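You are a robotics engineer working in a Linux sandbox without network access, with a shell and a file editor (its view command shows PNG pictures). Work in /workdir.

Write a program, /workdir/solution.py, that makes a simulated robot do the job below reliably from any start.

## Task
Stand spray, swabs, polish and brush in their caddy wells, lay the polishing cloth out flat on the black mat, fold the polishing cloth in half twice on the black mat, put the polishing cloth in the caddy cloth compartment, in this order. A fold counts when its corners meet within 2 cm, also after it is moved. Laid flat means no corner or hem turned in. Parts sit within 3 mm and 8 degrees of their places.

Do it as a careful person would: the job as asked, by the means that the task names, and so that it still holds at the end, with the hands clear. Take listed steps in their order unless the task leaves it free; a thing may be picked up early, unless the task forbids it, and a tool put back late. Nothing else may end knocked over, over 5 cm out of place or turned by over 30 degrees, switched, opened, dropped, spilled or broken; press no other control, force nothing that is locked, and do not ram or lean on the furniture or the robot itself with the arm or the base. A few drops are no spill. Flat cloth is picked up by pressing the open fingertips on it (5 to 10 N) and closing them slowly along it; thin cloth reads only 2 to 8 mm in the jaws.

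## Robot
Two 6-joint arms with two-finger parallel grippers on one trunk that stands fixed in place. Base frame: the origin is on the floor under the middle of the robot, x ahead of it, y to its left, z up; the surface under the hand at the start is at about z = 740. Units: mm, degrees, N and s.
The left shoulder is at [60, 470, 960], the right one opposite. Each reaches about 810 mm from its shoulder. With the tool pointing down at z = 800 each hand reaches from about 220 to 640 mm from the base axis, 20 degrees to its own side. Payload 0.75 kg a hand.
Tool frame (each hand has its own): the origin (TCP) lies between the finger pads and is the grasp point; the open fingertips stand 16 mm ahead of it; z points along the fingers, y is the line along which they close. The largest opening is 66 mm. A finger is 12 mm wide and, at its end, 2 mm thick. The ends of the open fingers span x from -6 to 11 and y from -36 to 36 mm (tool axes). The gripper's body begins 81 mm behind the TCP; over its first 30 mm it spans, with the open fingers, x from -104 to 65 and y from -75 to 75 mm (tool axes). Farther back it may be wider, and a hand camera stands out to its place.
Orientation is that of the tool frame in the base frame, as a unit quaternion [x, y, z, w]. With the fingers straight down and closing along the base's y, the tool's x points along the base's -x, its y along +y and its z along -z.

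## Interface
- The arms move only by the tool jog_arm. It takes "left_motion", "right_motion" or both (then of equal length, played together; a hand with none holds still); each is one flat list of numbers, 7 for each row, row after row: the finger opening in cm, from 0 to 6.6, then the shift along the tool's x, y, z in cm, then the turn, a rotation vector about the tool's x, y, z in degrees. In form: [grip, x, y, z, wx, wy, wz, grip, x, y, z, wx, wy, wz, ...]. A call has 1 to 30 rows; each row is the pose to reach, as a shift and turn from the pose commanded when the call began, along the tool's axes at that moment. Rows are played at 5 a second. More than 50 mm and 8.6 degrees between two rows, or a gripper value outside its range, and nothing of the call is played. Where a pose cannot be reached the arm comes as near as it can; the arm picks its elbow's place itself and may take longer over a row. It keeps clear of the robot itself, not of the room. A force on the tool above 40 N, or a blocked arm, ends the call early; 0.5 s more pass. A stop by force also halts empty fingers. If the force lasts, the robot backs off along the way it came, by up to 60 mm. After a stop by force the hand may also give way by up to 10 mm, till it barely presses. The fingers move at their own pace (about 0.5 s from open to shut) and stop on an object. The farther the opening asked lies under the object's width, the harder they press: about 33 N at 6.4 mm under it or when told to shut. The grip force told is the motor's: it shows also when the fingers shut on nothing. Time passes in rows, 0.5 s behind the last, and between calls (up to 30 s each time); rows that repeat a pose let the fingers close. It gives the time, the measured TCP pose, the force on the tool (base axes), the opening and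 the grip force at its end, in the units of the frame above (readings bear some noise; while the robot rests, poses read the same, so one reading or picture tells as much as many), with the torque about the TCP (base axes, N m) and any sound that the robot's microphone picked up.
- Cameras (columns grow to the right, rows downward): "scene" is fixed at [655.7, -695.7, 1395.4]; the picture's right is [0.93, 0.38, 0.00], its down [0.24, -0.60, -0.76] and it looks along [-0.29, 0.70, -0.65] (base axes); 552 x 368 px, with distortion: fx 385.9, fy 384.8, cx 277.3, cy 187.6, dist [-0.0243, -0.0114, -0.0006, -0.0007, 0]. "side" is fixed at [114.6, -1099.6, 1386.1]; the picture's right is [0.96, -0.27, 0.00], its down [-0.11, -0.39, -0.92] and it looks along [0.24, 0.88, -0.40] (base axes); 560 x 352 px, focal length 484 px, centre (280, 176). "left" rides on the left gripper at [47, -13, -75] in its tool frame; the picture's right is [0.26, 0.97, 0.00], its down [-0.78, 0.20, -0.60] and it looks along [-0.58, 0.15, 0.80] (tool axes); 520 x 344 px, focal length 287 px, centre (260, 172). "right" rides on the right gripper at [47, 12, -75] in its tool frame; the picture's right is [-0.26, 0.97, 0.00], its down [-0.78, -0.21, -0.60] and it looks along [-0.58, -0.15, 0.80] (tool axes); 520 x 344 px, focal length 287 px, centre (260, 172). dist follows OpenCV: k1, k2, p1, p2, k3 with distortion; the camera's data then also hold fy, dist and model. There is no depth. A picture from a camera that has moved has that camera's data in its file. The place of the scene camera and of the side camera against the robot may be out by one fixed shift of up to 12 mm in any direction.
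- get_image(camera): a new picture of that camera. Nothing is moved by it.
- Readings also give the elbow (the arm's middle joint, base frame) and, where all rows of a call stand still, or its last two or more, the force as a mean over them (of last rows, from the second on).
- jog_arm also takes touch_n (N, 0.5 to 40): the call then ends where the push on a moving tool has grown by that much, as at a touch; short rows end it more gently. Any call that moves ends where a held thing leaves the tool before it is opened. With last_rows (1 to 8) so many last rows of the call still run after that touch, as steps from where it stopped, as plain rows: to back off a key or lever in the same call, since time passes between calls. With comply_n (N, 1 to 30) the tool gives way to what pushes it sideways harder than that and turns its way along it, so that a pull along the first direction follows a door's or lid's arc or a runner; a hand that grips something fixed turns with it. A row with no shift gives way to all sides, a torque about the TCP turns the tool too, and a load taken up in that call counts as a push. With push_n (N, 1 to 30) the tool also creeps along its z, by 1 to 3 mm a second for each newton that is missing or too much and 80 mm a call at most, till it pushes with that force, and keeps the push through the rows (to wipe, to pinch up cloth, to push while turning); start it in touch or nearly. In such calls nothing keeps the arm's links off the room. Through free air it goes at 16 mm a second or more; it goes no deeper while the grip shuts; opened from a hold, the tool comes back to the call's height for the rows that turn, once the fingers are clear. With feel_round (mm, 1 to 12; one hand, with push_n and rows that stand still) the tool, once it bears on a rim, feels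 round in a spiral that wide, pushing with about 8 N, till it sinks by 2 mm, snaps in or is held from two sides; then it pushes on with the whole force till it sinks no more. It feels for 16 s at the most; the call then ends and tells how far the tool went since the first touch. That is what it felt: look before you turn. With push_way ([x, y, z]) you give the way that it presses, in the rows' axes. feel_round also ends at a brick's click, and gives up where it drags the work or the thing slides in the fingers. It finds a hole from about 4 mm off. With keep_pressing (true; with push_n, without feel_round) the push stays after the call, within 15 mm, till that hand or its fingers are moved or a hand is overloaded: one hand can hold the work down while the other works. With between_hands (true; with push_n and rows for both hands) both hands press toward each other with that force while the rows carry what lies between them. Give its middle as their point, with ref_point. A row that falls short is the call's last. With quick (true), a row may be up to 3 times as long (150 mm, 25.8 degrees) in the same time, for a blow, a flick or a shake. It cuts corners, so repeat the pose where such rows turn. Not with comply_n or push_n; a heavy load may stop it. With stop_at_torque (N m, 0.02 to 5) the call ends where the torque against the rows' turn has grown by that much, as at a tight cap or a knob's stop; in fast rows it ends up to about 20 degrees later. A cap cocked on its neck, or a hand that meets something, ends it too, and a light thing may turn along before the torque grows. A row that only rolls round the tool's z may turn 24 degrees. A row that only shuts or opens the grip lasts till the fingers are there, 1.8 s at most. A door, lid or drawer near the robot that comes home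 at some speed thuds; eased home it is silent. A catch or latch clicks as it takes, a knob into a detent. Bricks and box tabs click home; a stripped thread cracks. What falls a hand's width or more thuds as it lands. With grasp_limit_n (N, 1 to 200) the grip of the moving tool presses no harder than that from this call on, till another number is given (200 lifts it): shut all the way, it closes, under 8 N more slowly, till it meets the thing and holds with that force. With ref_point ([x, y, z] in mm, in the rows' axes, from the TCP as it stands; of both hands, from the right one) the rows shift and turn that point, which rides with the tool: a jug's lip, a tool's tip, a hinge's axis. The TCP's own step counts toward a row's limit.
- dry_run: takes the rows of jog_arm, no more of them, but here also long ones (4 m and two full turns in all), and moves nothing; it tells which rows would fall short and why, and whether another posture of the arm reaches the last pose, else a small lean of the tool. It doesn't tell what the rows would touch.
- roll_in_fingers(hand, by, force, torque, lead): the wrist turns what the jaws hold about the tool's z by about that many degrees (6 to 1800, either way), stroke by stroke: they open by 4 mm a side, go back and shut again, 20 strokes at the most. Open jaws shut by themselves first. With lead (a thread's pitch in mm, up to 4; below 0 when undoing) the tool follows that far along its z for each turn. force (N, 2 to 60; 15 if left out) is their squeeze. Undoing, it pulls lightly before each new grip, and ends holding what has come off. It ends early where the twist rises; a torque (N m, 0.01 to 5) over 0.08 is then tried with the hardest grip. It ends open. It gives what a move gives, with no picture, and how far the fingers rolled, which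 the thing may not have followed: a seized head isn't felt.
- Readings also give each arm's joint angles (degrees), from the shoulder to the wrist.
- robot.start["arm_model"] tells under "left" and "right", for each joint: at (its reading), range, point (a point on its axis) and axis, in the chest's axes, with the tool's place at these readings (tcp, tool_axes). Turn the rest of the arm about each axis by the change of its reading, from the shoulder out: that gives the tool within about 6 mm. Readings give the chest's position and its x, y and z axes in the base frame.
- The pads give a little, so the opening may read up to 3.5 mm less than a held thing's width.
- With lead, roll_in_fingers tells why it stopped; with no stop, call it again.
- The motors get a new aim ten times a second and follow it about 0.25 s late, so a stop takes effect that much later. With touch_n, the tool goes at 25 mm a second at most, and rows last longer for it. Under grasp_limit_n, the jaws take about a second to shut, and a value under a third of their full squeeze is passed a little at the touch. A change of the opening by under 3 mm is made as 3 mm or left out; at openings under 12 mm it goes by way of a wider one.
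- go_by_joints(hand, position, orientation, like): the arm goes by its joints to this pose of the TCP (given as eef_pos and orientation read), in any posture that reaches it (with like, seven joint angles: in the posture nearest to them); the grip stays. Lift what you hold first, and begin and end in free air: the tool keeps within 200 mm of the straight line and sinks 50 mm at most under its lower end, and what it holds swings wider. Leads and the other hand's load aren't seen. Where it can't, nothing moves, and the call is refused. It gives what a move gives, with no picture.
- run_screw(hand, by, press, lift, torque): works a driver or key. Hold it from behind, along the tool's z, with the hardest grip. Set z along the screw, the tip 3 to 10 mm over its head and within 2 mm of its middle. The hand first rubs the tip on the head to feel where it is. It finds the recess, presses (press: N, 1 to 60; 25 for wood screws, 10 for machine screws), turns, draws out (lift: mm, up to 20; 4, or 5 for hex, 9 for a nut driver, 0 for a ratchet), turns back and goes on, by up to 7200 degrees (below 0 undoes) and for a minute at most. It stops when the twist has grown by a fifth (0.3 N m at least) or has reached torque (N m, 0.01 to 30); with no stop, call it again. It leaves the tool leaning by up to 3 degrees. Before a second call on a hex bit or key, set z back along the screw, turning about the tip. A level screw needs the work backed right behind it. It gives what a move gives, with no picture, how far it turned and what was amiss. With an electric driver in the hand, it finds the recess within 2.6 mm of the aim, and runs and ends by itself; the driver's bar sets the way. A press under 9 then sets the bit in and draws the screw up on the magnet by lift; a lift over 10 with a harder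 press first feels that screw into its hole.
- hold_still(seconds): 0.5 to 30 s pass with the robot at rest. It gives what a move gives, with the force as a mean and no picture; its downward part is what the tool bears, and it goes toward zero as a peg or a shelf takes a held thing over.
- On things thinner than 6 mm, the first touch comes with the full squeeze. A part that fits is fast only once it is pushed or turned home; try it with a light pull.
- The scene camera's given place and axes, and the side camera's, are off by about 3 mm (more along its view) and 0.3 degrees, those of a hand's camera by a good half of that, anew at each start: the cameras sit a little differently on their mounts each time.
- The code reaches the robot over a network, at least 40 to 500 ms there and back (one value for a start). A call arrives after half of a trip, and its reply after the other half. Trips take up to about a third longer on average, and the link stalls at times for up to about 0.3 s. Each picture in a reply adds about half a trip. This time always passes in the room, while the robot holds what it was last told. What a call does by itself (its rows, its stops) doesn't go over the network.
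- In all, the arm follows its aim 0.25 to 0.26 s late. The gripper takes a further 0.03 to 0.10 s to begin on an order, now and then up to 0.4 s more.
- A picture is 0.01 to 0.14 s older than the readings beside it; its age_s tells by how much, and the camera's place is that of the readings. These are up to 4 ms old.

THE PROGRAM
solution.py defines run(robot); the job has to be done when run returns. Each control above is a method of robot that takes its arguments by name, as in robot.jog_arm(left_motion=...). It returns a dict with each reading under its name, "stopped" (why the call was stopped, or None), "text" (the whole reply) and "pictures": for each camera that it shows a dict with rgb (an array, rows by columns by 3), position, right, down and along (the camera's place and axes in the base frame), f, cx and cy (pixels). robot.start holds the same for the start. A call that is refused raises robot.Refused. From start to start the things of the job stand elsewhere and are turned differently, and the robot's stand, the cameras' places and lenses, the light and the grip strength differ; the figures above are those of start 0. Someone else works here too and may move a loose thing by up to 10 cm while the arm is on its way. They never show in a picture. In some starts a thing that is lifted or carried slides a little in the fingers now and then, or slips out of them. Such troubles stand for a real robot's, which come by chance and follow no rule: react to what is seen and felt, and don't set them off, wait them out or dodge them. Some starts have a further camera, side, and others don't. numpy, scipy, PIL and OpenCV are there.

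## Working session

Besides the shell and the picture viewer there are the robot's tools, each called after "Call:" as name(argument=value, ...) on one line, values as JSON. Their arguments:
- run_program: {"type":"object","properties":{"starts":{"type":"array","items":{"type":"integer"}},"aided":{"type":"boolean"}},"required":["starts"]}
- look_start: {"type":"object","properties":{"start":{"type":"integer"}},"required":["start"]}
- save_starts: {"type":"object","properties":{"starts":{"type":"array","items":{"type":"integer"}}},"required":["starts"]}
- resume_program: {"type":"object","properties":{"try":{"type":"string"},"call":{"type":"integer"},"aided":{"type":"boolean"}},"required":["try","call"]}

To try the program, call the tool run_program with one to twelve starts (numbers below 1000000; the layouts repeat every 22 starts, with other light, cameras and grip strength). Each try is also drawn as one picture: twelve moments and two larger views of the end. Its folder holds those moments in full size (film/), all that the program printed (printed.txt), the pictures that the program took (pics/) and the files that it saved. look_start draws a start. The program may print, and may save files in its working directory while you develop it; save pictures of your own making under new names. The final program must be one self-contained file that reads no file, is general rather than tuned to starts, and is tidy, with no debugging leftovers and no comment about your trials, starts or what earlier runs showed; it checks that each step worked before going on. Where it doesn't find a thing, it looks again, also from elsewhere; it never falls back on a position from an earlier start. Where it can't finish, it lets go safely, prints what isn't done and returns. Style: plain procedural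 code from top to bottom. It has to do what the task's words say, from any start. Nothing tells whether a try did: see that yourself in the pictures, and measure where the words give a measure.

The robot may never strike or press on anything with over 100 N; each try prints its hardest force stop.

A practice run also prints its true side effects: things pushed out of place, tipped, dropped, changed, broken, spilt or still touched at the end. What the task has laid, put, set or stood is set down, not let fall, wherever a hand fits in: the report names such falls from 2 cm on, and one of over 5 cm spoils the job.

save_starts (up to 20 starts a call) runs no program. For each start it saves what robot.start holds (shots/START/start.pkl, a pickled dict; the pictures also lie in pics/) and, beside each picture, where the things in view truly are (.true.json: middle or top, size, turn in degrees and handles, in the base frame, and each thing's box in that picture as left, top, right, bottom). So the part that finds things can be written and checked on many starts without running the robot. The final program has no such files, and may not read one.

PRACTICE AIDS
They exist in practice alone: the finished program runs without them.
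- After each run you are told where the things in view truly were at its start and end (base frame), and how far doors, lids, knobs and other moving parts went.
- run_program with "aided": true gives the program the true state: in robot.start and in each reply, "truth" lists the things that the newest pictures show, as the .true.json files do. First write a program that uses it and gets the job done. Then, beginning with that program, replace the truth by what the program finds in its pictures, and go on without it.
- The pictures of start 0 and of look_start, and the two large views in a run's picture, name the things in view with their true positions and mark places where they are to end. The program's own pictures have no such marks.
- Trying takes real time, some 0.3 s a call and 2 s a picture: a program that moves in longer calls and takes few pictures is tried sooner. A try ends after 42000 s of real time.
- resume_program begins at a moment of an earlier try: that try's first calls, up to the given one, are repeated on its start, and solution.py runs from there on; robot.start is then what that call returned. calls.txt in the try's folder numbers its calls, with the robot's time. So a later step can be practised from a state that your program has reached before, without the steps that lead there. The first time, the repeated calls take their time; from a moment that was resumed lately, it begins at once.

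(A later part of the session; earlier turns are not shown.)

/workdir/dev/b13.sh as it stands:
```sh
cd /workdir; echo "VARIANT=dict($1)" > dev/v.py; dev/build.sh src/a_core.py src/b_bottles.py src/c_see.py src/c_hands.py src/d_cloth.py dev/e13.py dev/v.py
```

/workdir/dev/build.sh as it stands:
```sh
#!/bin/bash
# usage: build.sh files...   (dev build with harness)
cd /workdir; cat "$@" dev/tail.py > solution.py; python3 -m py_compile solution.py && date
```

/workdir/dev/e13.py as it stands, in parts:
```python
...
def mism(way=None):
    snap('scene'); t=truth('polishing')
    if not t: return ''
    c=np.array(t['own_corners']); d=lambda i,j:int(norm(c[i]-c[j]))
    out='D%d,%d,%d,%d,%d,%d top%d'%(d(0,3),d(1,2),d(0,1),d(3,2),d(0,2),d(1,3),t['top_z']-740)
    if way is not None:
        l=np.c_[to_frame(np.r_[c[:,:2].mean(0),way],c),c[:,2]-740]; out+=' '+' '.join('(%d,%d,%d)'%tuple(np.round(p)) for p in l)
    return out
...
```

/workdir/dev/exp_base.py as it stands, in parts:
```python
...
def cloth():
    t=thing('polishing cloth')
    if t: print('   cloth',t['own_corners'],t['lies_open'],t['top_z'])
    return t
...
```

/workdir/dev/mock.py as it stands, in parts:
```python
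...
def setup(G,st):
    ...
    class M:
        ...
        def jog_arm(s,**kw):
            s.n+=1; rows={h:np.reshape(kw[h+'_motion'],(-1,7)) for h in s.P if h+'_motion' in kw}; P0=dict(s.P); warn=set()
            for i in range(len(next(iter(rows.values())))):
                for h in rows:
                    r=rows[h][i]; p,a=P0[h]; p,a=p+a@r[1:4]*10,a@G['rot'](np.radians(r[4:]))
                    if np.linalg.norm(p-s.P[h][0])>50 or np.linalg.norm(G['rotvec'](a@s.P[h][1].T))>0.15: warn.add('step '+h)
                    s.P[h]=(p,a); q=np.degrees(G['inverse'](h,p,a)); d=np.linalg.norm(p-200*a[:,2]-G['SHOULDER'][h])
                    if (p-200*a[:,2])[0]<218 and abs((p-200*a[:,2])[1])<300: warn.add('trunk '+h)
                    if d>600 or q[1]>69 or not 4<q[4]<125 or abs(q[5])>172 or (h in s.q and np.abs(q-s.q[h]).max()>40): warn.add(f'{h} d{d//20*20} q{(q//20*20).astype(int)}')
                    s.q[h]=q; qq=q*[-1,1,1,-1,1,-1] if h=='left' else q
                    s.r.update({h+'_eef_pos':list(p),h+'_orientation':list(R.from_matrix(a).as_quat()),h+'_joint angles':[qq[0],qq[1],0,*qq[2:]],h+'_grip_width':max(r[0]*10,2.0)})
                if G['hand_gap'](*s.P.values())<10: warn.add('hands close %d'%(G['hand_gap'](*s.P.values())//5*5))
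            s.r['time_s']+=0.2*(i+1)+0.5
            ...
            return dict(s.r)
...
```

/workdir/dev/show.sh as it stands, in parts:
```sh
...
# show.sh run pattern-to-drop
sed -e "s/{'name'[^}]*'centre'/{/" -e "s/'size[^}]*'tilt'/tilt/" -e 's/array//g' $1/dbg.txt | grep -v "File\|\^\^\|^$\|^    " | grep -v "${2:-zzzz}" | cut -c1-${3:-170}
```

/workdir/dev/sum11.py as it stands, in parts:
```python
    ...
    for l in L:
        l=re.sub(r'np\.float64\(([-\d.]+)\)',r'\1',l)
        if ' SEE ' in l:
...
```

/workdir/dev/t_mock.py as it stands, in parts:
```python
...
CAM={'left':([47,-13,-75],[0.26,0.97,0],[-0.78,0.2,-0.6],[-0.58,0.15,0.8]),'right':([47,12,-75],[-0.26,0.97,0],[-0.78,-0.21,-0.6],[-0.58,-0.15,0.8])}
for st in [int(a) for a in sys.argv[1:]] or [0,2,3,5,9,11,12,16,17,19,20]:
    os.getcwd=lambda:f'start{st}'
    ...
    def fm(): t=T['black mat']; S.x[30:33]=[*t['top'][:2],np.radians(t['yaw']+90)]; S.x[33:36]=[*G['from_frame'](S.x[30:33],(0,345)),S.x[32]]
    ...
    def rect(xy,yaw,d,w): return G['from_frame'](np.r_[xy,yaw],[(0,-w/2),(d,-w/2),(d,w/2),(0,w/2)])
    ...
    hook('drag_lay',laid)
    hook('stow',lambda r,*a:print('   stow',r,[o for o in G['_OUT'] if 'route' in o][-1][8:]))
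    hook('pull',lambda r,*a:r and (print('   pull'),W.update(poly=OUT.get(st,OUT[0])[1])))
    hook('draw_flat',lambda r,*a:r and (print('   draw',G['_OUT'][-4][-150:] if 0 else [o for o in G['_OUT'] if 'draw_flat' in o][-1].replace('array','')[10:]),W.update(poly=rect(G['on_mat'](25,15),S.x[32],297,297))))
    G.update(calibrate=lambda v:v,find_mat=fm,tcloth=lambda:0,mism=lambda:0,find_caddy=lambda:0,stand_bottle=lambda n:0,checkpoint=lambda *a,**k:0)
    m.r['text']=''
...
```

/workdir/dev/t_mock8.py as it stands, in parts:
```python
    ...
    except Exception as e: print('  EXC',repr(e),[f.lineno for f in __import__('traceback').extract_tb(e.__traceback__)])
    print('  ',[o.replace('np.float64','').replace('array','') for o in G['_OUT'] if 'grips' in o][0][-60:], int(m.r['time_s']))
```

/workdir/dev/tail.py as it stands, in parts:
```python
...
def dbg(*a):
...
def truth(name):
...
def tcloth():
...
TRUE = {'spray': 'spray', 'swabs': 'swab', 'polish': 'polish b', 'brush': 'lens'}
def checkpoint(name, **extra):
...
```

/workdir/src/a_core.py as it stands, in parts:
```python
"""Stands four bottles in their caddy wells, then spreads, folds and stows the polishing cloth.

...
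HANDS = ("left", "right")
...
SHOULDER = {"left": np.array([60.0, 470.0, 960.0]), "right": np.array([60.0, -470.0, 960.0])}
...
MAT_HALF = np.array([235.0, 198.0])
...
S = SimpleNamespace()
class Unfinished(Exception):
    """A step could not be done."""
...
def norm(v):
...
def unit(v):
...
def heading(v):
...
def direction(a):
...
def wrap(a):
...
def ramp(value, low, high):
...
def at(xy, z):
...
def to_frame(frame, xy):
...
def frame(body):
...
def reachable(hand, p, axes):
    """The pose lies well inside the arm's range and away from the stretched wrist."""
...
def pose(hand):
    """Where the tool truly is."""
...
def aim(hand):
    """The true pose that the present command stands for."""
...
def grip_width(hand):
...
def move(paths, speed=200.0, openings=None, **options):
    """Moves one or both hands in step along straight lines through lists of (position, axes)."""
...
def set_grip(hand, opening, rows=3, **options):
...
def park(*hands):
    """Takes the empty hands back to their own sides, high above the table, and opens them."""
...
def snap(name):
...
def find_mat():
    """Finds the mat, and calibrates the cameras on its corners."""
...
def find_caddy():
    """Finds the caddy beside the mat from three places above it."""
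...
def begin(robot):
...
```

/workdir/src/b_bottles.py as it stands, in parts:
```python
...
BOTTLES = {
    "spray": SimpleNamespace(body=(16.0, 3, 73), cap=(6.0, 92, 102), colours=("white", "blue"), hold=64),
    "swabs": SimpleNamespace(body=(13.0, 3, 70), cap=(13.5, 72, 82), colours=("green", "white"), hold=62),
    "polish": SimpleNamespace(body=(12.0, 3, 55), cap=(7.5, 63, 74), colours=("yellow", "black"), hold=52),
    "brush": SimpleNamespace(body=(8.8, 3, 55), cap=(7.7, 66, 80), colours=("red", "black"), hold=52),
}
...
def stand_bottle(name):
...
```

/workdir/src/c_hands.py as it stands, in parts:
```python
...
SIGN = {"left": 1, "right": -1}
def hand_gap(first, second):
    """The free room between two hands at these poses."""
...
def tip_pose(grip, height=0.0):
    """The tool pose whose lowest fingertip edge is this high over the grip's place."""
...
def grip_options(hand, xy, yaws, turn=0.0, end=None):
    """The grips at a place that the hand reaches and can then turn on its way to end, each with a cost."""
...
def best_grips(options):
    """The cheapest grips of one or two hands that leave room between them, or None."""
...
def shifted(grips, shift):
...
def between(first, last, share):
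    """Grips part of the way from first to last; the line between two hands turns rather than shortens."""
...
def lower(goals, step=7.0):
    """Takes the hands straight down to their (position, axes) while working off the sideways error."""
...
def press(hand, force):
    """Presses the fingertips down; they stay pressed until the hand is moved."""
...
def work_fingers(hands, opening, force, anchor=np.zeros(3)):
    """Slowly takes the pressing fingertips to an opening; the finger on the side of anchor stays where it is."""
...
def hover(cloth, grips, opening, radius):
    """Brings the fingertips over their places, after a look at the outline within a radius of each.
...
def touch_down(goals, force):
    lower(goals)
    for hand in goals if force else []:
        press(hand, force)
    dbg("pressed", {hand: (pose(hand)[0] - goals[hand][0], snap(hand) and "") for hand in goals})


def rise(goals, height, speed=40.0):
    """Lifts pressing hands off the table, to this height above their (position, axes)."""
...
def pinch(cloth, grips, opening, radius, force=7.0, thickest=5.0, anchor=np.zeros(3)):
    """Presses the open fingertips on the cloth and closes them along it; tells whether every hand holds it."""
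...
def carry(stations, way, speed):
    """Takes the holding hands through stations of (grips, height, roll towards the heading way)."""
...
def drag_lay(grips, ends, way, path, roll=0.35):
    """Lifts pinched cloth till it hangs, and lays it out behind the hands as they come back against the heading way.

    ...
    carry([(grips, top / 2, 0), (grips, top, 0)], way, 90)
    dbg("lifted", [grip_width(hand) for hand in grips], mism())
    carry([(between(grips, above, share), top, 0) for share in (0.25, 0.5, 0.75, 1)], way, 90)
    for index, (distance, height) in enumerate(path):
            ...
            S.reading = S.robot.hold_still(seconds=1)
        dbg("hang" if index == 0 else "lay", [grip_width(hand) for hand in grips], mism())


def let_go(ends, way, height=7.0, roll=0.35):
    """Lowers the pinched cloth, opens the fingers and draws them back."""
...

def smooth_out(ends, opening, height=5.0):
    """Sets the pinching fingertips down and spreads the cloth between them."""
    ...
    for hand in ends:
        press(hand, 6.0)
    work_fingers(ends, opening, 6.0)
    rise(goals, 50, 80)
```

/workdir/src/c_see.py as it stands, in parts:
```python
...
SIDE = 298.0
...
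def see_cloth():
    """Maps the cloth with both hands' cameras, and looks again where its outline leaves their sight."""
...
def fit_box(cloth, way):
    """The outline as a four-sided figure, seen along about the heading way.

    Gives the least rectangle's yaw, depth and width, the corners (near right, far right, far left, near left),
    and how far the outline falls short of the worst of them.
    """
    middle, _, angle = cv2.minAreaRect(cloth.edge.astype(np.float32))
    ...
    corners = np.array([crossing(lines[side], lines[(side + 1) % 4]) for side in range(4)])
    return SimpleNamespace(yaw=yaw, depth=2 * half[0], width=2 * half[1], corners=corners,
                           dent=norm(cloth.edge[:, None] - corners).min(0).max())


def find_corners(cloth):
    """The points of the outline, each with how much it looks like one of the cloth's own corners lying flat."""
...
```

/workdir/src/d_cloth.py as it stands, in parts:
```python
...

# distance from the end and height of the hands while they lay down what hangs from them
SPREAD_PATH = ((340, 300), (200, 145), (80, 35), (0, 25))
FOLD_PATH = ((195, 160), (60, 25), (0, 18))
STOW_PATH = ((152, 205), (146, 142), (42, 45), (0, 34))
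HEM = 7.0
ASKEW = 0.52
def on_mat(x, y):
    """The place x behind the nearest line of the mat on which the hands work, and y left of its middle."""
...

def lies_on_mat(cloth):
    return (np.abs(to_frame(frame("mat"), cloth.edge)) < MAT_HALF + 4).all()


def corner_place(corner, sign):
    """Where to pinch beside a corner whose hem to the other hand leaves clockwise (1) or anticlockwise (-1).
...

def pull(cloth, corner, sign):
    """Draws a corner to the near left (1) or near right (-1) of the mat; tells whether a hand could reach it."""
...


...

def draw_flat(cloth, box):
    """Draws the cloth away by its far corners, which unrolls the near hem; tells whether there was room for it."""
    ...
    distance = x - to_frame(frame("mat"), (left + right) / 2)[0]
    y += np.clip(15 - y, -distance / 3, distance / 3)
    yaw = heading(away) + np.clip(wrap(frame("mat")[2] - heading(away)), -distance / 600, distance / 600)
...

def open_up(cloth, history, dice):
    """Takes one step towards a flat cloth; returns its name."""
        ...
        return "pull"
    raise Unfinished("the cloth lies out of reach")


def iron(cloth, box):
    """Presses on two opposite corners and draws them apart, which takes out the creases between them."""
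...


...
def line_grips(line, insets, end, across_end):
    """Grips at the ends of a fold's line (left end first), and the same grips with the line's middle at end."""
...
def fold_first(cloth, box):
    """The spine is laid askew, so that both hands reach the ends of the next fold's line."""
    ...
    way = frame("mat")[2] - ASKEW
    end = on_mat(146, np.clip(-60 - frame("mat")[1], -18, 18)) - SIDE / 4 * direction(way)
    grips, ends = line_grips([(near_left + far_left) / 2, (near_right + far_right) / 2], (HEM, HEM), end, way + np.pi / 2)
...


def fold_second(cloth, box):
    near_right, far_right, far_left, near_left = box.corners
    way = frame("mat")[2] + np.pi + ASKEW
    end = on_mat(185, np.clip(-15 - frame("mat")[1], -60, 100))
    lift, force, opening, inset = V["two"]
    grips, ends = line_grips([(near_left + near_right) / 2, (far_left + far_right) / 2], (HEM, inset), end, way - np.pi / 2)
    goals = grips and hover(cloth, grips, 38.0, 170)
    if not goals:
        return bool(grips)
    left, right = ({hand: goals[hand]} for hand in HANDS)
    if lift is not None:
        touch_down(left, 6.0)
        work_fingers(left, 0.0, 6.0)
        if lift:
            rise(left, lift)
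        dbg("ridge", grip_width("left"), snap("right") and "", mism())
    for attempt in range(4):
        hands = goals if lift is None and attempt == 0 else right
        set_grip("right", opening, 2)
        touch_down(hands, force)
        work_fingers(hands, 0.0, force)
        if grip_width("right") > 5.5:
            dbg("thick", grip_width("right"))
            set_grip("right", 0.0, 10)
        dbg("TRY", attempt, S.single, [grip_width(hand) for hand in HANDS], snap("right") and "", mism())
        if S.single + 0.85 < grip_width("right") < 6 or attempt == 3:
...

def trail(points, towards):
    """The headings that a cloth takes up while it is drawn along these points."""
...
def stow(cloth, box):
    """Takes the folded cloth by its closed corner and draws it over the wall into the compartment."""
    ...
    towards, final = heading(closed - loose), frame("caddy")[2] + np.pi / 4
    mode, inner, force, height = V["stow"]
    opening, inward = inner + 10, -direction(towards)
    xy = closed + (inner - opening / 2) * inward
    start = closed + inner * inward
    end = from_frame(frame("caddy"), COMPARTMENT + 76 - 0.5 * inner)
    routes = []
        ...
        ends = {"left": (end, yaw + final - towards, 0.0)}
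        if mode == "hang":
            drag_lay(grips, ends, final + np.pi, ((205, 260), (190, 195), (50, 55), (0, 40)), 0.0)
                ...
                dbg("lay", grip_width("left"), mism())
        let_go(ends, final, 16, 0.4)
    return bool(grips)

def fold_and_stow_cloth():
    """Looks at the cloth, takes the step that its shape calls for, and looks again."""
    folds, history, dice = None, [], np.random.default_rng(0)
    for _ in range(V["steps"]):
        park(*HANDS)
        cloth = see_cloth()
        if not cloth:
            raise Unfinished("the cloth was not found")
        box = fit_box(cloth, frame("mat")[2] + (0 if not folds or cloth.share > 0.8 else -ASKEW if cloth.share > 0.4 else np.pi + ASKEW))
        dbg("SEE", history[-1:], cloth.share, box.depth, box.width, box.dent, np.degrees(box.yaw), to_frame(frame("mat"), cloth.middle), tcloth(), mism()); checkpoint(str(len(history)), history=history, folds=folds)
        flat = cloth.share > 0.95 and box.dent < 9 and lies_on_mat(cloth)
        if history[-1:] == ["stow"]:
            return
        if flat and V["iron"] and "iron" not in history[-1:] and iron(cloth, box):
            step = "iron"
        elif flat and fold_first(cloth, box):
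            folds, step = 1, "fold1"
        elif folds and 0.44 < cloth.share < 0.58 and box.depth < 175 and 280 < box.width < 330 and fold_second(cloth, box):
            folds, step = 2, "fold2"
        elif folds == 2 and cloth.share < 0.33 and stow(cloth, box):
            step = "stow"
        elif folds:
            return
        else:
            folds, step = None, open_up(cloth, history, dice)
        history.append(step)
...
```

View /workdir/view/a.png

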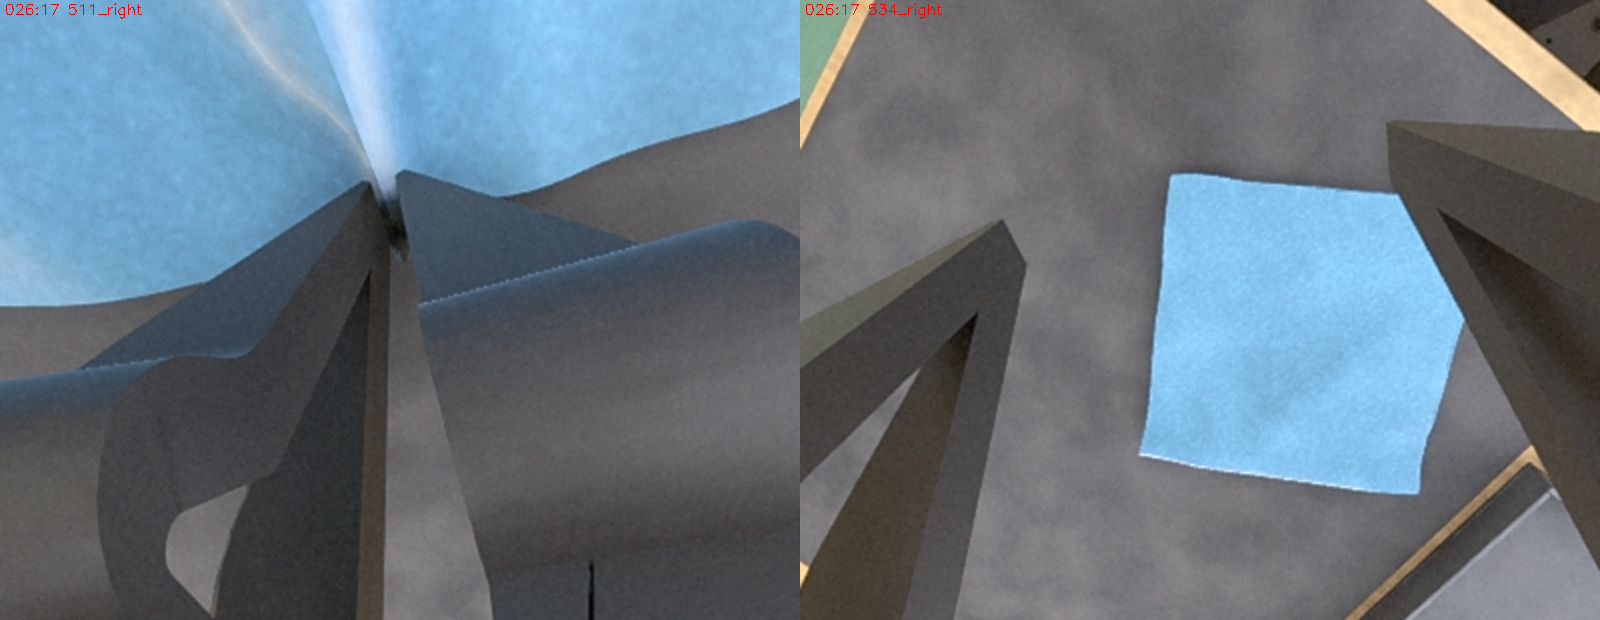

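```bash
cd /workdir && python3 - <<'E'
p='src/c_see.py'; s=open(p).read()
s=s.replace('''    Gives the least rectangle's yaw, depth and width, the corners (near right, far right, far left, near left),
    and how far the outline falls short of the worst of them.
''','''    Gives the least rectangle's yaw, depth and width; the corners (near right, far right, far left, near left),
    the outline's tips next to them, how far these fall short and the distance from each tip to the next;
    and the depth of the outline's deepest hollow.
''')
s=s.replace('''    return SimpleNamespace(yaw=yaw, depth=2 * half[0], width=2 * half[1], corners=corners,
                           dent=norm(cloth.edge[:, None] - corners).min(0).max())
''','''    tips = cloth.edge[(cloth.edge @ direction(yaw + np.radians([-135, -45, 45, 135]))).argmax(0)]
    hull = cv2.convexHull(cloth.edge.astype(np.float32))
    return SimpleNamespace(yaw=yaw, depth=2 * half[0], width=2 * half[1], corners=corners, tips=tips,
                           dents=norm(cloth.edge[:, None] - corners).min(0), sides=norm(np.roll(tips, -1, 0) - tips),
                           hollow=max(cv2.pointPolygonTest(hull, tuple(point), True) for point in cloth.edge[::3]))
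''')
open(p,'w').write(s)

p='src/c_hands.py'; s=open(p).read()
s=s.replace('''def smooth_out(ends, opening, height=5.0):''','''def smooth_out(ends, opening, height=5.0, stretch=0.0):''')
s=s.replace('''        press(hand, 6.0)
    work_fingers(ends, opening, 6.0)
''','''        press(hand, 6.0)
    if stretch:
        work_fingers(ends, 32.0, 6.0)
        apart = stretch * at(unit(ends["left"][0] - ends["right"][0]), 0)
        move({hand: [(aim(hand)[0] + share * SIGN[hand] * apart, aim(hand)[1]) for share in (1, 0.3)] for hand in ends}, 15)
    work_fingers(ends, opening, 6.0)
''')
s=s.replace('''        dbg("hang" if index == 0 else "lay", [grip_width(hand) for hand in grips], mism())
''','''        if index in (0, len(path) - 1): dbg("hang" if index == 0 else "lay", [grip_width(hand) for hand in grips], mism(way))
''')
s=s.replace('''    dbg("lifted", [grip_width(hand) for hand in grips], mism())\n''','')
s=s.replace('''    dbg("pressed", {hand: (pose(hand)[0] - goals[hand][0], snap(hand) and "") for hand in goals})''','''    dbg("pressed", {hand: (pose(hand)[0] - goals[hand][0], S.opening[hand] and snap(hand) and "") for hand in goals})''')
open(p,'w').write(s)

p='src/d_cloth.py'; s=open(p).read()
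a=s.index('# distance from the end'); b=s.index('HEM = 7.0')
s=s[:a]+'''# distance from the end and height of the hands while they lay down what hangs from them
HANG_PATH = ((340, 395), (210, 210), (70, 40), (0, 25))
SPREAD_PATH = ((340, 300), (200, 145), (80, 35), (0, 25))
FOLD_PATH = ((205, 160), (145, 125), (35, 25), (0, 18))
'''+s[b:]
a=s.index('def pull('); b=s.index('def draw_flat(')
s=s[:a]+'''def pull(cloth, corner, hang):
    """Takes a corner to the near left of the mat; tells whether that could be tried.

    It goes straight over the mat if that leads away from the heap; with hang, the cloth is lifted and laid out anew.
    """
    way = frame("mat")[2] - 0.6
    for hand, sign in product(("right", "left"), (1, -1)):
        xy, _, yaws = corner_place(corner, sign)
        end = on_mat(65, 120)
        end = end - unit(end - SHOULDER[hand][:2]) * max(norm(end - SHOULDER[hand][:2]) - 565, 0)
        if not hang and (norm(end - xy) < 45 or unit(end - xy) @ unit(xy - cloth.middle) < 0.1):
            continue
        for share in (1.0, 0.7, 0.4) if hang else (0.7,):
            turn = share * wrap(way - 0.3 * (not hang) - corner.bisector)
            grips = best_grips({hand: grip_options(hand, xy, yaws, turn, end)})
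            if grips:
                if pinch(cloth, grips, V["open"], 45, thickest=9):
                    ends = {hand: (end, grips[hand][1] + turn, 0.0)}
                    if hang and hand == "right":
                        drag_lay(grips, ends, way, HANG_PATH, 0.0)
                    else:
                        carry([(between(grips, ends, share), 25, 0) for share in (0.3, 0.6, 1)], None, 100)
                    smooth_out(ends, 56.0)
                return True
    return False


def spread(cloth, first, second):
    """Lifts the cloth by two corners and lays it out on the mat; tells whether the hands could reach them."""
    way = frame("mat")[2]
    ends = {hand: on_mat(25, 15 + SIGN[hand] * (SIDE / 2 - V["across"] - V["slack"])) for hand in HANDS}
    for places in permutations(sorted([corner_place(first, 1), corner_place(second, -1)], key=lambda p: -p[0][1])):
        places = dict(zip(HANDS, places))
        if abs(wrap(heading(places["left"][0] - places["right"][0]) - np.pi / 2)) > 1.75:
            continue
        turns = {hand: wrap(way - SIGN[hand] * np.pi / 2 - places[hand][1]) for hand in HANDS}
        grips = best_grips({hand: grip_options(hand, places[hand][0], places[hand][2], turns[hand], ends[hand])
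                            for hand in HANDS})
        if grips:
            if pinch(cloth, grips, V["open"], 45, thickest=9):
                ends = {hand: (ends[hand], grips[hand][1] + turns[hand], 0.0) for hand in HANDS}
                drag_lay(grips, ends, way, SPREAD_PATH, 0.0)
                smooth_out(ends, 56.0, stretch=V["stretch"])
            return True
    return False


'''+s[b:]
a=s.index('def open_up('); b=s.index('def iron(')
s=s[:a]+'''def smooth_corner(cloth, box, index):
    """Wipes a corner outwards while the other hand holds the cloth down; tells whether the hands could reach it.

    A corner that is turned in is first drawn inwards, which unrolls it if it lies underneath.
    """
    corner, dent = box.corners[index], box.dents[index]
    out = unit(corner - box.corners[index - 2])
    wiper, holder = HANDS if index > 1 else HANDS[::-1]
    inset, unroll = 2 * dent + V["wipe_in"], 2 * dent + 10 if dent > 10 else 0
    for distance in (280, 340, 390):
        options = {}
        for hand, places in ((wiper, (-5, inset + unroll, inset)), (holder, (distance,))):
            places = [corner - place * out for place in places]
            options[hand] = [(cost, (places[-1], yaw, lean)) for cost, (_, yaw, lean)
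                             in grip_options(hand, places[0], [heading(places[0] - SHOULDER[hand][:2])])
                             if all(reachable(hand, *tip_pose((xy, yaw, lean))) for xy in places)]
        grips = best_grips(options)
        if grips and hand_gap(tip_pose(grips[holder]), tip_pose(shifted(grips, -unroll * out)[wiper])) > 17:
            goals = hover(cloth, grips, 0.0, inset + 40)
            if goals:
                lower(goals)
                press(holder, 10.0)
                press(wiper, V["wipe"])
                p, axes = aim(wiper)
                move({wiper: [(p + shift * at(out, 0), axes) for shift in (-unroll, inset + 15)]}, 20)
                dbg("wiped", index, dent, (pose(wiper)[0] - goals[wiper][0])[:2] @ out - inset, mism())
                goals[wiper] = (at(pose(wiper)[0], goals[wiper][0][2]), goals[wiper][1])
                rise(goals, 28, 20)
            return True
    return False


def flatten(cloth, box, history, dice):
    """Takes one step with a cloth that lies nearly flat; returns its name, or None if that does not help."""
    recent = history[max([k for k, step in enumerate(history) if step not in ("draw", "smooth")], default=0):]
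    far_side_whole = box.sides[1] > SIDE - 28 and box.dents[1:3].max() < 12
    near_side_whole = box.sides[::2].min() > SIDE - 22 and max(box.hollow, *box.dents[::3]) < 9
    if cloth.share > 0.72 and far_side_whole and not near_side_whole and recent.count("draw") < 2:
        if draw_flat(cloth, box):
            return "draw"
    if cloth.share > 0.88 and recent.count("smooth") < 4:
        lengths = box.sides + np.roll(box.sides, 1) + 0.5 * norm(box.tips - np.roll(box.tips, 2, 0)) - box.dents
        if V["iron"] and box.dents.max() < 9 and iron(cloth, box):
            return "smooth"
        if smooth_corner(cloth, box, (lengths + dice.uniform(0, 3, 4)).argmin()):
            return "smooth"
    return None


def open_up(cloth, history, dice):
    """Takes one step with a crumpled cloth; returns its name."""
    corners = find_corners(cloth)
    for corner in corners:
        corner.quality *= dice.uniform(0.8, 1)
    corners.sort(key=lambda corner: -corner.quality)
    pairs = []
    for a, b in permutations(corners, 2):
        arc, chord = (b.index - a.index) % len(cloth.edge), norm(a.point - b.point)
        hem = np.exp(-((arc - SIDE + 8) / 45) ** 2) * ramp(chord, 170, 230)
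        if 130 < chord < SIDE + 20 and arc < len(cloth.edge) / 2:
            pairs.append((a.quality * b.quality * (0.35 + hem), a, b))
    pairs.sort(key=lambda pair: -pair[0])
    dbg("corners", [(c.point, round(c.quality, 2), true_corner(c.point)) for c in corners if c.quality > 0.05 or true_corner(c.point)], "pairs", [(round(p[0], 2), true_corner(p[1].point), true_corner(p[2].point)) for p in pairs[:3]])
    likely = [(a, b) for score, a, b in pairs if score > max(0.15, 0.4 * pairs[0][0])]
    if len(history) < V["hangs"]: likely = []
    if any(spread(cloth, a, b) for a, b in likely):
        return "spread"
    if history[-2:] != ["pull"] * 2 and any(pull(cloth, corner, False) for pair in likely for corner in pair):
        return "pull"
    if any(pull(cloth, corner, True) for corner in corners):
        return "hang"
    raise Unfinished("the cloth lies out of reach")


'''+s[b:]
a=s.index('def fold_second('); b=s.index('def trail(')
s=s[:a]+'''def fold_second(cloth, box):
    """The left hand lifts the spine first: that makes the lower layer follow the right hand's pinch."""
    near_right, far_right, far_left, near_left = box.corners
    spine, hem = (near_left + near_right) / 2, (far_left + far_right) / 2
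    way = frame("mat")[2] + np.pi + ASKEW
    end = on_mat(185, np.clip(-30 - frame("mat")[1], -60, 100))
    grips, ends = line_grips([spine, hem], (HEM, V["inset2"]), end, way - np.pi / 2)
    goals = grips and hover(cloth, grips, 34.0, 170)
    if not goals:
        return bool(grips)
    left, right = ({hand: goals[hand]} for hand in HANDS)
    set_grip("right", V["open2"], 2)
    touch_down(right, 3.0)
    touch_down(left, 6.0)
    work_fingers(left, 0.0, 6.0)
    rise({"left": (goals["left"][0] + 12 * at(unit(hem - spine), 0), goals["left"][1])}, 50)
    work_fingers(right, 0.0, 3.0)
    dbg("TRY", S.single, [grip_width(hand) for hand in HANDS], snap("right") and "", mism())
    rise(goals, 50)
    drag_lay(grips, ends, way, V["path2"], 0.3)
    let_go(ends, way, roll=0.3)
    return True


'''+s[b:]
a=s.index('    mode, inner, force, height = V["stow"]'); b=s.index('    opening, inward =')
s=s[:a]+'    inner, force, height = V["stow"]\n'+s[b:]
a=s.index('        if mode == "hang":'); b=s.index('        let_go(ends, final, 16, 0.4)')
s=s[:a]+'''        carry([({"left": (point, yaw + now - towards, lean * max(1 - k / 6, 0))}, height, 0.4 * ramp(k, 8, 13))
               for k, (point, now) in enumerate(zip(points, headings))], final, 60)
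        dbg("lay", grip_width("left"), mism())
'''+s[b:]
s=s.replace('COMPARTMENT + 76 - 0.5 * inner','COMPARTMENT + [78, 84] - 0.5 * inner')
a=s.index('def fold_and_stow_cloth(')
s=s[:a]+'''def fold_and_stow_cloth():
    """Looks at the cloth, takes the step that its shape calls for, and looks again."""
    folds, history, dice = None, [], np.random.default_rng(0)
    for _ in range(V["steps"]):
        park(*HANDS)
        cloth = see_cloth()
        if not cloth:
            raise Unfinished("the cloth was not found")
        box = fit_box(cloth, frame("mat")[2] + (0 if not folds or cloth.share > 0.8 else -ASKEW if cloth.share > 0.4 else np.pi + ASKEW))
        report(history, cloth, box); checkpoint(str(len(history)), history=history, folds=folds)
        shortest = SIDE - (17 if history[-2:] == ["smooth"] * 2 else 11)
        flat = cloth.share > 0.94 and max(box.hollow, *box.dents) < 9 and box.sides.min() > shortest and lies_on_mat(cloth)
        if history[-1:] == ["stow"] and not lies_on_mat(cloth):
            return
        if flat and fold_first(cloth, box):
            folds, step = 1, "fold1"
        elif folds and 0.44 < cloth.share < 0.58 and box.depth < 175 and 280 < box.width < 330 and fold_second(cloth, box):
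            folds, step = 2, "fold2"
        elif folds == 2 and cloth.share < 0.29 and box.dents.max() < 20 and stow(cloth, box):
            step = "stow"
        else:
            folds, step = None, flatten(cloth, box, history, dice) or open_up(cloth, history, dice)
        history.append(step)
    raise Unfinished("the cloth is not folded and stowed")
'''
open(p,'w').write(s)
E
cat > dev/common.py <<'E'


import os
START=int(os.getcwd().split('start')[-1].split('_')[0]) if 'start' in os.getcwd() else 0
V={}
def mism(way=None):
    snap('scene'); t=truth('polishing')
    if not t: return ''
    c=np.array(t['own_corners']); d=lambda i,j:int(norm(c[i]-c[j]))
    out='D%d,%d,%d,%d,%d,%d top%d'%(d(0,3),d(1,2),d(0,1),d(3,2),d(0,2),d(1,3),t['top_z']-740)
    if way is not None:
        l=np.c_[to_frame(np.r_[c[:,:2].mean(0),way],c),c[:,2]-740]; out+=' '+''.join('(%d,%d,%d)'%tuple(np.round(p)) for p in l)
    return out
def true_corner(p):
    t=truth('polishing')
    if not t: return ''
    d=norm(np.array(t['own_corners'])[:,:2]-p); return 'c%d:%d'%(d.argmin(),d.min()) if d.min()<25 else ''
def report(history,cloth,box):
    I=lambda v:','.join('%d'%round(x) for x in v); m=mism(box.yaw if cloth.share<0.56 and history[-1:] and history[-1][:4] in('fold','stow') else None); t=truth('polishing')
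    dbg('SEE',(history or ['-'])[-1],'s%.2f'%cloth.share,'%dx%d'%(box.depth,box.width),'S'+I(box.sides),'d'+I(box.dents),'h%d'%box.hollow,'o%.2f'%t['lies_open'] if t else '',m,'|',np.degrees(box.yaw),to_frame(frame('mat'),cloth.middle),tcloth())
E
cat > dev/e14.py <<'E'
STARTS=[0,1,2,9,11,13,17,20,7,14,3,21]
def variant(k):
    V.update(inset=23,across=10,open=32,steps=11,hangs=int(k in (2,5,6)))
    V.update(slack=[2,0][k%2],stretch=[0,14][k%2],iron=[0,0,8][k%3],iron_by=22,wipe=[3,6,3][k%3],wipe_in=[50,22,30][k%3],inset2=4,open2=[42,44][k//6],
      path2=[((205,160),(140,125),(30,25),(0,18)),((215,160),(155,125),(50,25),(25,9),(0,6))][k//2%2],stow=(30,4,42)); dbg('variant',{k:V[k] for k in ('stretch','iron','wipe','open2','hangs')},len(V['path2']))
def run(robot):
    begin(robot); variant(STARTS.index(START))
    park(*HANDS); find_mat(); find_caddy(); snap('scene')
    near={n:truth(TRUE[n]) and (np.abs(to_frame(frame('mat'),truth(TRUE[n])['centre']))<MAT_HALF+45).all() for n in BOTTLES}
    for n in BOTTLES:
        if near[n]: stand_bottle(n)
    fold_and_stow_cloth()
E
cat > dev/sum.py <<'E'
"""sum.py rundirs: one line per cloth step (env X = more line kinds)"""
import sys,re,os
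for d in sorted(sys.argv[1:],key=lambda d:(d.split('_')[0],int(d.split('start')[-1].strip('/')))):
    L=open(d+'/dbg.txt').read().split('\n')
    v=[l[l.index('{'):].replace("'",'').replace(': ','=').replace(', ',',') for l in L if '] variant' in l]
    out=f"== {d[5:]} {v[0] if v else ''} {L[-2]} {L[-4][-60:] if 'Error' in L[-4] or 'Unfin' in L[-4] else ''}"; on=False
    for l in L:
        l=re.sub(r'np\.float64\(([-\d.]+)\)',r'\1',l)
        if '] SEE ' in l: on=True; out+='\n '+l[1:l.index(' ')]+' '+l[l.index('SEE')+4:l.index('|')+1]
        elif on and l.startswith('[') and '] ' in l:
            w=l[l.index(']')+2:].strip()
            if w.startswith('REPLY'):
                w='LOST'+re.search(r'\((\w)',w)[1] if 'held thing left' in w else 'OOR' if 'out of reach' in w else w[6:50]
                if not out.endswith(w+';'): out+=' '+w+';'
            elif w.startswith('corners'): out+=' '+w[w.index('pairs')+6:].replace("'",'').replace(', ',',')[:42]+';'
            elif w.split()[0] in ('shut','thick','TRY')+tuple(os.environ.get('X','').split()) or (w.startswith('shifts') and 'None' in w):
                out+=' '+w.replace(', ',',').replace('  ',' ')[:110]+';'
            elif w.startswith('wiped'): out+=' '+w[:7]+';'
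    print(out)
E
echo 'cd /workdir; dev/build.sh src/a_core.py src/b_bottles.py src/c_see.py src/c_hands.py src/d_cloth.py dev/common.py ${1:-dev/e14.py}' > dev/b.sh; chmod +x dev/b.sh; dev/b.sh; sed -i "s/mism=lambda:0/mism=lambda *a:''/; s/or \[0,2,3,5,9,11,12,16,17,19,20\]/or [0,2,3,9,11,17,20]/" dev/t_mock.py; timeout 550 python3 dev/t_mock.py 2 17 3 2>&1 | cut -c1-200 | head -60
```

```text
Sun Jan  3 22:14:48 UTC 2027
== 2
   laid 340 {'right': (array([567., -50.]), array([19., 24.]))}
   pull
   laid 340 {'left': (array([353.,   7.]), array([-85.,   0.])), 'right': (array([ 432., -255.]), array([114.,   0.]))}
   draw raw_flat 72.89 {'left': (([-70. , 134.1]), ([72.3, -7. ])), 'right': (([ -14. , -134.1]), ([72.6, -8.7]))}
  call 97 ['trunk left'] [1646, 1596, 1013, 542, 259, 231, 207]
  call 101 ['trunk right'] [1646, 1596, 1013, 542, 259, 231, 207]
   laid 205 {'left': (array([471.,  37.]), array([-96.,   8.])), 'right': (array([ 442., -245.]), array([84.,  0.]))}
   laid 215 {'left': (array([370., -55.]), array([-36.,  20.])), 'right': (array([ 482., -136.]), array([-36.,   0.]))}
   stow True  route [ -69.4 -213.   -50.   -40.    63.    29. ] [29.7 36.3  5.9]
   stow True  route [ -69.4 -213.   -50.   -40.    63.    29. ] [29.7 36.3  5.9]
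   stow True  route [ -69.4 -213.   -50.   -40.    63.    29. ] [29.7 36.3  5.9]
   stow True  route [ -69.4 -213.   -50.   -40.    63.    29. ] [29.7 36.3  5.9]
   stow True  route [ -69.4 -213.   -50.   -40.    63.    29. ] [29.7 36.3  5.9]
   stow True  route [ -69.4 -213.   -50.   -40.    63.    29. ] [29.7 36.3  5.9]
  EXC Unfinished('the cloth is not folded and stowed') [37, 1646, 1614]
   t 523 calls 326 cpu 7
== 17
   laid 340 {'right': (array([ 395., -133.]), array([102.,   0.]))}
   pull
   laid 340 {'left': (array([331.,  20.]), array([-84.,   0.])), 'right': (array([ 390., -238.]), array([107.,   0.]))}
   draw raw_flat 74.18 {'left': (([-38. , 134.1]), ([73.8, -3.1])), 'right': (([ -14. , -134.1]), ([74.3, -4.9]))}
  call 97 ['trunk left'] [1646, 1596, 1013, 542, 259, 231, 207]
  call 101 ['trunk right'] [1646, 1596, 1013, 542, 259, 231, 207]
   laid 205 {'left': (array([442.,  46.]), array([-93.,   0.])), 'right': (array([ 427., -236.]), array([87.,  0.]))}
   laid 215 {'left': (array([345., -50.]), array([-33.,  20.])), 'right': (array([ 462., -125.]), array([-33.,   0.]))}
   stow True  route [ -69.6 -224.   -60.   -40.    63.    29. ] [29.8 39.1  4.6]
   stow True  route [ -69.6 -224.   -60.   -40.    63.    29. ] [29.8 39.1  4.6]
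   stow True  route [ -69.6 -224.   -60.   -40.    63.    29. ] [29.8 39.1  4.6]
   stow True  route [ -69.6 -224.   -60.   -40.    63.    29. ] [29.8 39.1  4.6]
   stow True  route [ -69.6 -224.   -60.   -40.    63.    29. ] [29.8 39.1  4.6]
   stow True  route [ -69.6 -224.   -60.   -40.    63.    29. ] [29.8 39.1  4.6]
  EXC Unfinished('the cloth is not folded and stowed') [37, 1646, 1614]
   t 512 calls 324 cpu 7
== 3
   laid 340 {'left': (array([453., -97.]), array([-51.,  36.])), 'right': (array([ 661., -124.]), array([33., 36.]))}
   draw aw_flat 73.66 {'left': (([-14. , 134.3]), ([73.1,  7.2])), 'right': (([ -14. , -134.3]), ([73.6,  5.8]))}
   laid 205 {'left': (array([443., 121.]), array([-85.,   0.])), 'right': (array([ 468., -161.]), array([95.,  0.]))}
  call 118 ['trunk left'] [1646, 1607, 1550, 1277, 1261, 231, 207]
   laid 215 {'left': (array([364., -24.]), array([-25.,  20.])), 'right': (array([490., -82.]), array([-25.,   0.]))}
   stow True  route [ -69.8 -304.8  -70.   -40.    63.    29. ] [29.8 43.3  3.9]
   stow True  route [ -69.8 -304.8  -70.   -40.    63.    29. ] [29.8 43.3  3.9]
   stow True  route [ -69.8 -304.8  -70.   -40.    63.    29. ] [29.8 43.3  3.9]
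   stow True  route [ -69.8 -304.8  -70.   -40.    63.    29. ] [29.8 43.3  3.9]
   stow True  route [ -69.8 -304.8  -70.   -40.    63.    29. ] [29.8 43.3  3.9]
   stow True  route [ -69.8 -304.8  -70.   -40.    63.    29. ] [29.8 43.3  3.9]
   stow True  route [ -69.8 -304.8  -70.   -40.    63.    29. ] [29.8 43.3  3.9]
  EXC Unfinished('the cloth is not folded and stowed') [37, 1646, 1614]
   t 505 calls 314 cpu 6
```

```bash
cd /workdir && for d in runs/020_start*; do echo $d $(grep -m1 ' SEE ' $d/dbg.txt | sed 's/.*(\[\[/[[/; s/\]\], .*//; s/, 74[0-9]\]/]/g' | cut -d']' -f3-) $(grep -m1 '] corners' $d/dbg.txt | sed 's/np.float64//g; s/array//g; s/.*corners//'| tr -d '() '); done
```

```text
runs/020_start0 , [621, -171], [433, -35, 741 [[629.5,-172.4],0.23,[588.8,64.1],0.18,[564.4,49.3],0.3,[431.8,-34.2],0.61]pairs[0.12,0.01,0.01]
runs/020_start1 , [635, -265], [472, -119, 741 [[634.9,8.2],0.48,[610.7,-5.3],0.22,[469.6,-120.8],0.57]pairs[0.06,0.01,0.01]
runs/020_start11 , [573, -352], [392, -190, 741 [[561.8,-58.6],0.16,[527.9,-78.4],0.2,[504.6,-142.4],0.12,[392.3,-194.9],0.78]pairs[0.05,0.03,0.02]
runs/020_start12 , [580, -206], [351, -170, 741 [[583.3,-207.8],0.75,[545.3,-182.5],0.12,[458.9,11.],0.7,[443.6,-9.3],0.15,[350.5,-171.1],0.7]pairs[0.4,0.15,0.13]
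runs/020_start16 , [612, -134], [393, -34, 741 [[468.,104.5],0.64,[454.7,75.3],0.52,[462.6,11.9],0.15,[391.5,-32.1],0.93]pairs[0.05,0.05,0.02]
runs/020_start17 , [577, -278], [370, -124, 741 [[577.,-289.],0.51,[532.7,-4.3],0.44,[504.2,-22.6],0.21,[371.4,-129.],0.84]pairs[0.46,0.09,0.03]
runs/020_start19 , [571, -256], [387, -138, 741 [[371.3,-191.9],0.13,[567.1,-265.3],0.68,[488.5,-2.5],0.4,[468.2,-16.4],0.14,[368.4,-147.],0.25]pairs[0.16,0.06,0.03]
runs/020_start2 , [655, -274], [438, -162, 741 [[571.6,-18.2],0.53,[552.3,-31.7],0.42,[436.6,-165.4],0.74]pairs[0.06,0.03,0.0]
runs/020_start20 , [581, -305], [434, -156, 741 [[573.9,-312.3],0.34,[529.3,-35.6],0.78,[505.6,-56.1],0.12,[476.2,-117.5],0.28,[404.6,-195.7],0.24]pairs[0.05,0.04,0.02]
runs/020_start3 , [672, -137], [425, -104, 743 [[678.7,-138.7],0.77,[630.5,-52.1],0.25,[497.5,75.5],0.67,[488.3,53.2],0.17,[428.6,-103.4],0.67]pairs[0.48,0.09,0.05]
runs/020_start5 , [595, -231], [347, -209, 741 [[603.5,-235.6],0.36,[573.4,-182.8],0.31,[419.8,-13.5],0.49]pairs[0.03,0.03,0.01]
runs/020_start9 , [633, -312], [455, -129, 741 [[623.6,-317.3],0.28,[597.7,-12.1],0.58,[575.8,-29.3],0.23,[451.6,-134.3],0.68]pairs[0.14,0.05,0.02]
```

```bash
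cd /workdir && python3 - <<'E'
p='src/d_cloth.py'; s=open(p).read()
a=s.index('    likely = [(a, b)'); b=s.index('    if any(pull(cloth, corner, True)')
s=s[:a]+'''    if len(history) < V["hangs"]: pairs = []
    if any(spread(cloth, a, b) for score, a, b in pairs if score > 0.3):
        return "spread"
    if len(history) >= V["hangs"] and history[-2:] != ["pull"] * 2 and any(pull(cloth, c, False) for c in corners if c.quality > 0.2):
        return "pull"
    if any(spread(cloth, a, b) for score, a, b in pairs if score > 0.08):
        return "spread"
'''+s[b:]
s=s.replace("(0.35 + hem)","(0.2 + hem)")
open(p,'w').write(s)
E
dev/b.sh; sed -i "s/hook('stow',lambda r,\*a:print('   stow',r,\[o for o in G\['_OUT'\] if 'route' in o\]\[-1\]\[8:\]))/hook('stow',lambda r,*a:(print('   stow',r,[o for o in G['_OUT'] if 'route' in o][-1][8:]),W.update(poly=rect(G['from_frame'](S.x[33:36],(-75,-40)),S.x[35],150,150))))/" dev/t_mock.py; sed -i "s/abs((p-200\*a\[:,2\])\[1\])<300:/abs((p-200*a[:,2])[1])<300 and (p-200*a[:,2])[2]<1045:/" dev/mock.py; timeout 550 python3 dev/t_mock.py 2 17 2>&1 | cut -c1-200 | head -60
cat > dev/t_sm.py <<'E'
import sys; sys.argv=['x','2']; src=open('dev/t_mock.py').read()
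exec(src[:src.index('    try: G')]+'''
    G['begin'](m); G['variant'](0); fm(); G['park'](*G['HANDS'])
    for x in (5,110):
      for k in range(4):
        P=rect(G['on_mat'](x,15),S.x[32],297,297); u=G['unit']
        W['poly']=np.r_[P[:k],[P[k]+30*u(P[k-1]-P[k]),P[k]+30*u(P[k-3]-P[k])],P[k+1:]]
        cl=G['see_cloth'](); b=G['fit_box'](cl,S.x[32]); print(x,k,b.sides,b.dents,b.hollow,G['smooth_corner'](cl,b,k)); G['park'](*G['HANDS'])
''')
E
python3 dev/t_sm.py | cut -c1-200 | head -30
```

```text
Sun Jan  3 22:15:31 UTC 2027
== 2
   laid 340 {'right': (array([567., -50.]), array([19., 24.]))}
   pull
   laid 340 {'left': (array([353.,   7.]), array([-85.,   0.])), 'right': (array([ 432., -255.]), array([114.,   0.]))}
   draw raw_flat 72.89 {'left': (([-70. , 134.1]), ([72.3, -7. ])), 'right': (([ -14. , -134.1]), ([72.6, -8.7]))}
   laid 205 {'left': (array([471.,  37.]), array([-96.,   8.])), 'right': (array([ 442., -245.]), array([84.,  0.]))}
   laid 215 {'left': (array([370., -55.]), array([-36.,  20.])), 'right': (array([ 482., -136.]), array([-36.,   0.]))}
   stow True  route [ -69.4 -213.   -50.   -40.    63.    29. ] [29.7 36.3  5.9]
   t 323 calls 199 cpu 5
== 17
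   laid 340 {'right': (array([ 395., -133.]), array([102.,   0.]))}
   pull
   laid 340 {'left': (array([331.,  20.]), array([-84.,   0.])), 'right': (array([ 390., -238.]), array([107.,   0.]))}
   draw raw_flat 74.18 {'left': (([-38. , 134.1]), ([73.8, -3.1])), 'right': (([ -14. , -134.1]), ([74.3, -4.9]))}
   laid 205 {'left': (array([442.,  46.]), array([-93.,   0.])), 'right': (array([ 427., -236.]), array([87.,  0.]))}
   laid 215 {'left': (array([345., -50.]), array([-33.,  20.])), 'right': (array([ 462., -125.]), array([-33.,   0.]))}
   stow True  route [ -69.6 -224.   -60.   -40.    63.    29. ] [29.8 39.1  4.6]
   t 319 calls 197 cpu 4
== 2
5 0 [286.3 296.7 296.8 280.1] [19.9  1.4  0.6  0.6] 1.9630915415874604 True
5 1 [274.  290.4 295.7 295.2] [ 1.5 20.5  2.3  0.7] 1.8219963542619366 True
5 2 [295.8 281.8 284.7 296.5] [ 1.4  1.4 19.9  0.9] 2.4374941175083356 True
5 3 [296.  294.4 275.1 289.8] [ 0.4  2.   2.7 20.6] 1.6924208445390803 True
110 0 [284.3 294.8 294.8 280.3] [20.1  2.3  1.2  1.8] 2.180388444096814 False
110 1 [288.4 275.2 295.7 294. ] [ 1.6 20.3  1.7  1.9] 1.642581538180384 True
110 2 [294.9 274.1 288.6 293.8] [ 2.2  2.4 20.8  1.7] 1.7748142887124947 False
110 3 [293.8 293.8 271.2 292.4] [ 1.8  2.6  1.7 20.7] 1.5579342360087505 False
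```

```bash
cd /workdir && python3 - <<'E'
p='src/d_cloth.py'; s=open(p).read()
s=s.replace("for distance in (280, 340, 390):","for distance in (280, 340, 390, 220):")
s=s.replace("on_mat(25, 15 + SIGN","on_mat(25, best_y(28) + SIGN").replace("np.clip(15 - y,","np.clip(best_y(28) - y,")
s=s.replace('np.clip(-60 - frame("mat")[1], -18, 18)','best_y(18)')
s=s.replace('''def lies_on_mat(''','''def best_y(room):
    """How far left of the mat's middle both hands work best, within the room that the cloth leaves."""
    return np.clip(-40 - frame("mat")[1], -room, room)


def lies_on_mat(''')
open(p,'w').write(s)
E
dev/b.sh; timeout 550 python3 dev/t_mock.py 9 3 2>&1 | cut -c1-200 | head -20
```

```text
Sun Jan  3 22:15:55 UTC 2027
== 9
   pull
   laid 340 {'left': (array([313.,  23.]), array([-76.,   0.])), 'right': (array([ 403., -236.]), array([115.,   0.]))}
   draw raw_flat 74.08 {'left': (([-14. , 134.5]), ([73.7, -3.4])), 'right': (([ -14. , -134.5]), ([74.2, -4.4]))}
   laid 205 {'left': (array([441.,  58.]), array([-93.,   0.])), 'right': (array([ 426., -224.]), array([87.,  0.]))}
   laid 215 {'left': (array([344., -39.]), array([-33.,  20.])), 'right': (array([ 461., -114.]), array([-33.,   0.]))}
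   stow True  route [ -69.7 -235.9  -60.   -40.    63.    29. ] [29.8 39.5  4.8]
   t 310 calls 195 cpu 4
== 3
   laid 340 {'left': (array([453., -97.]), array([-51.,  36.])), 'right': (array([ 661., -124.]), array([33., 36.]))}
   draw aw_flat 73.01 {'left': (([-14. , 134.2]), ([72.4,  6.8])), 'right': (([ -14. , -134.2]), ([73.1,  5.3]))}
   laid 205 {'left': (array([443., 121.]), array([-85.,   0.])), 'right': (array([ 468., -161.]), array([95.,  0.]))}
   laid 215 {'left': (array([363., -15.]), array([-25.,  20.])), 'right': (array([489., -73.]), array([-25.,   0.]))}
   stow True  route [ -69.8 -304.8  -70.   -40.    63.    29. ] [29.8 43.3  3.9]
   t 257 calls 159 cpu 3
```

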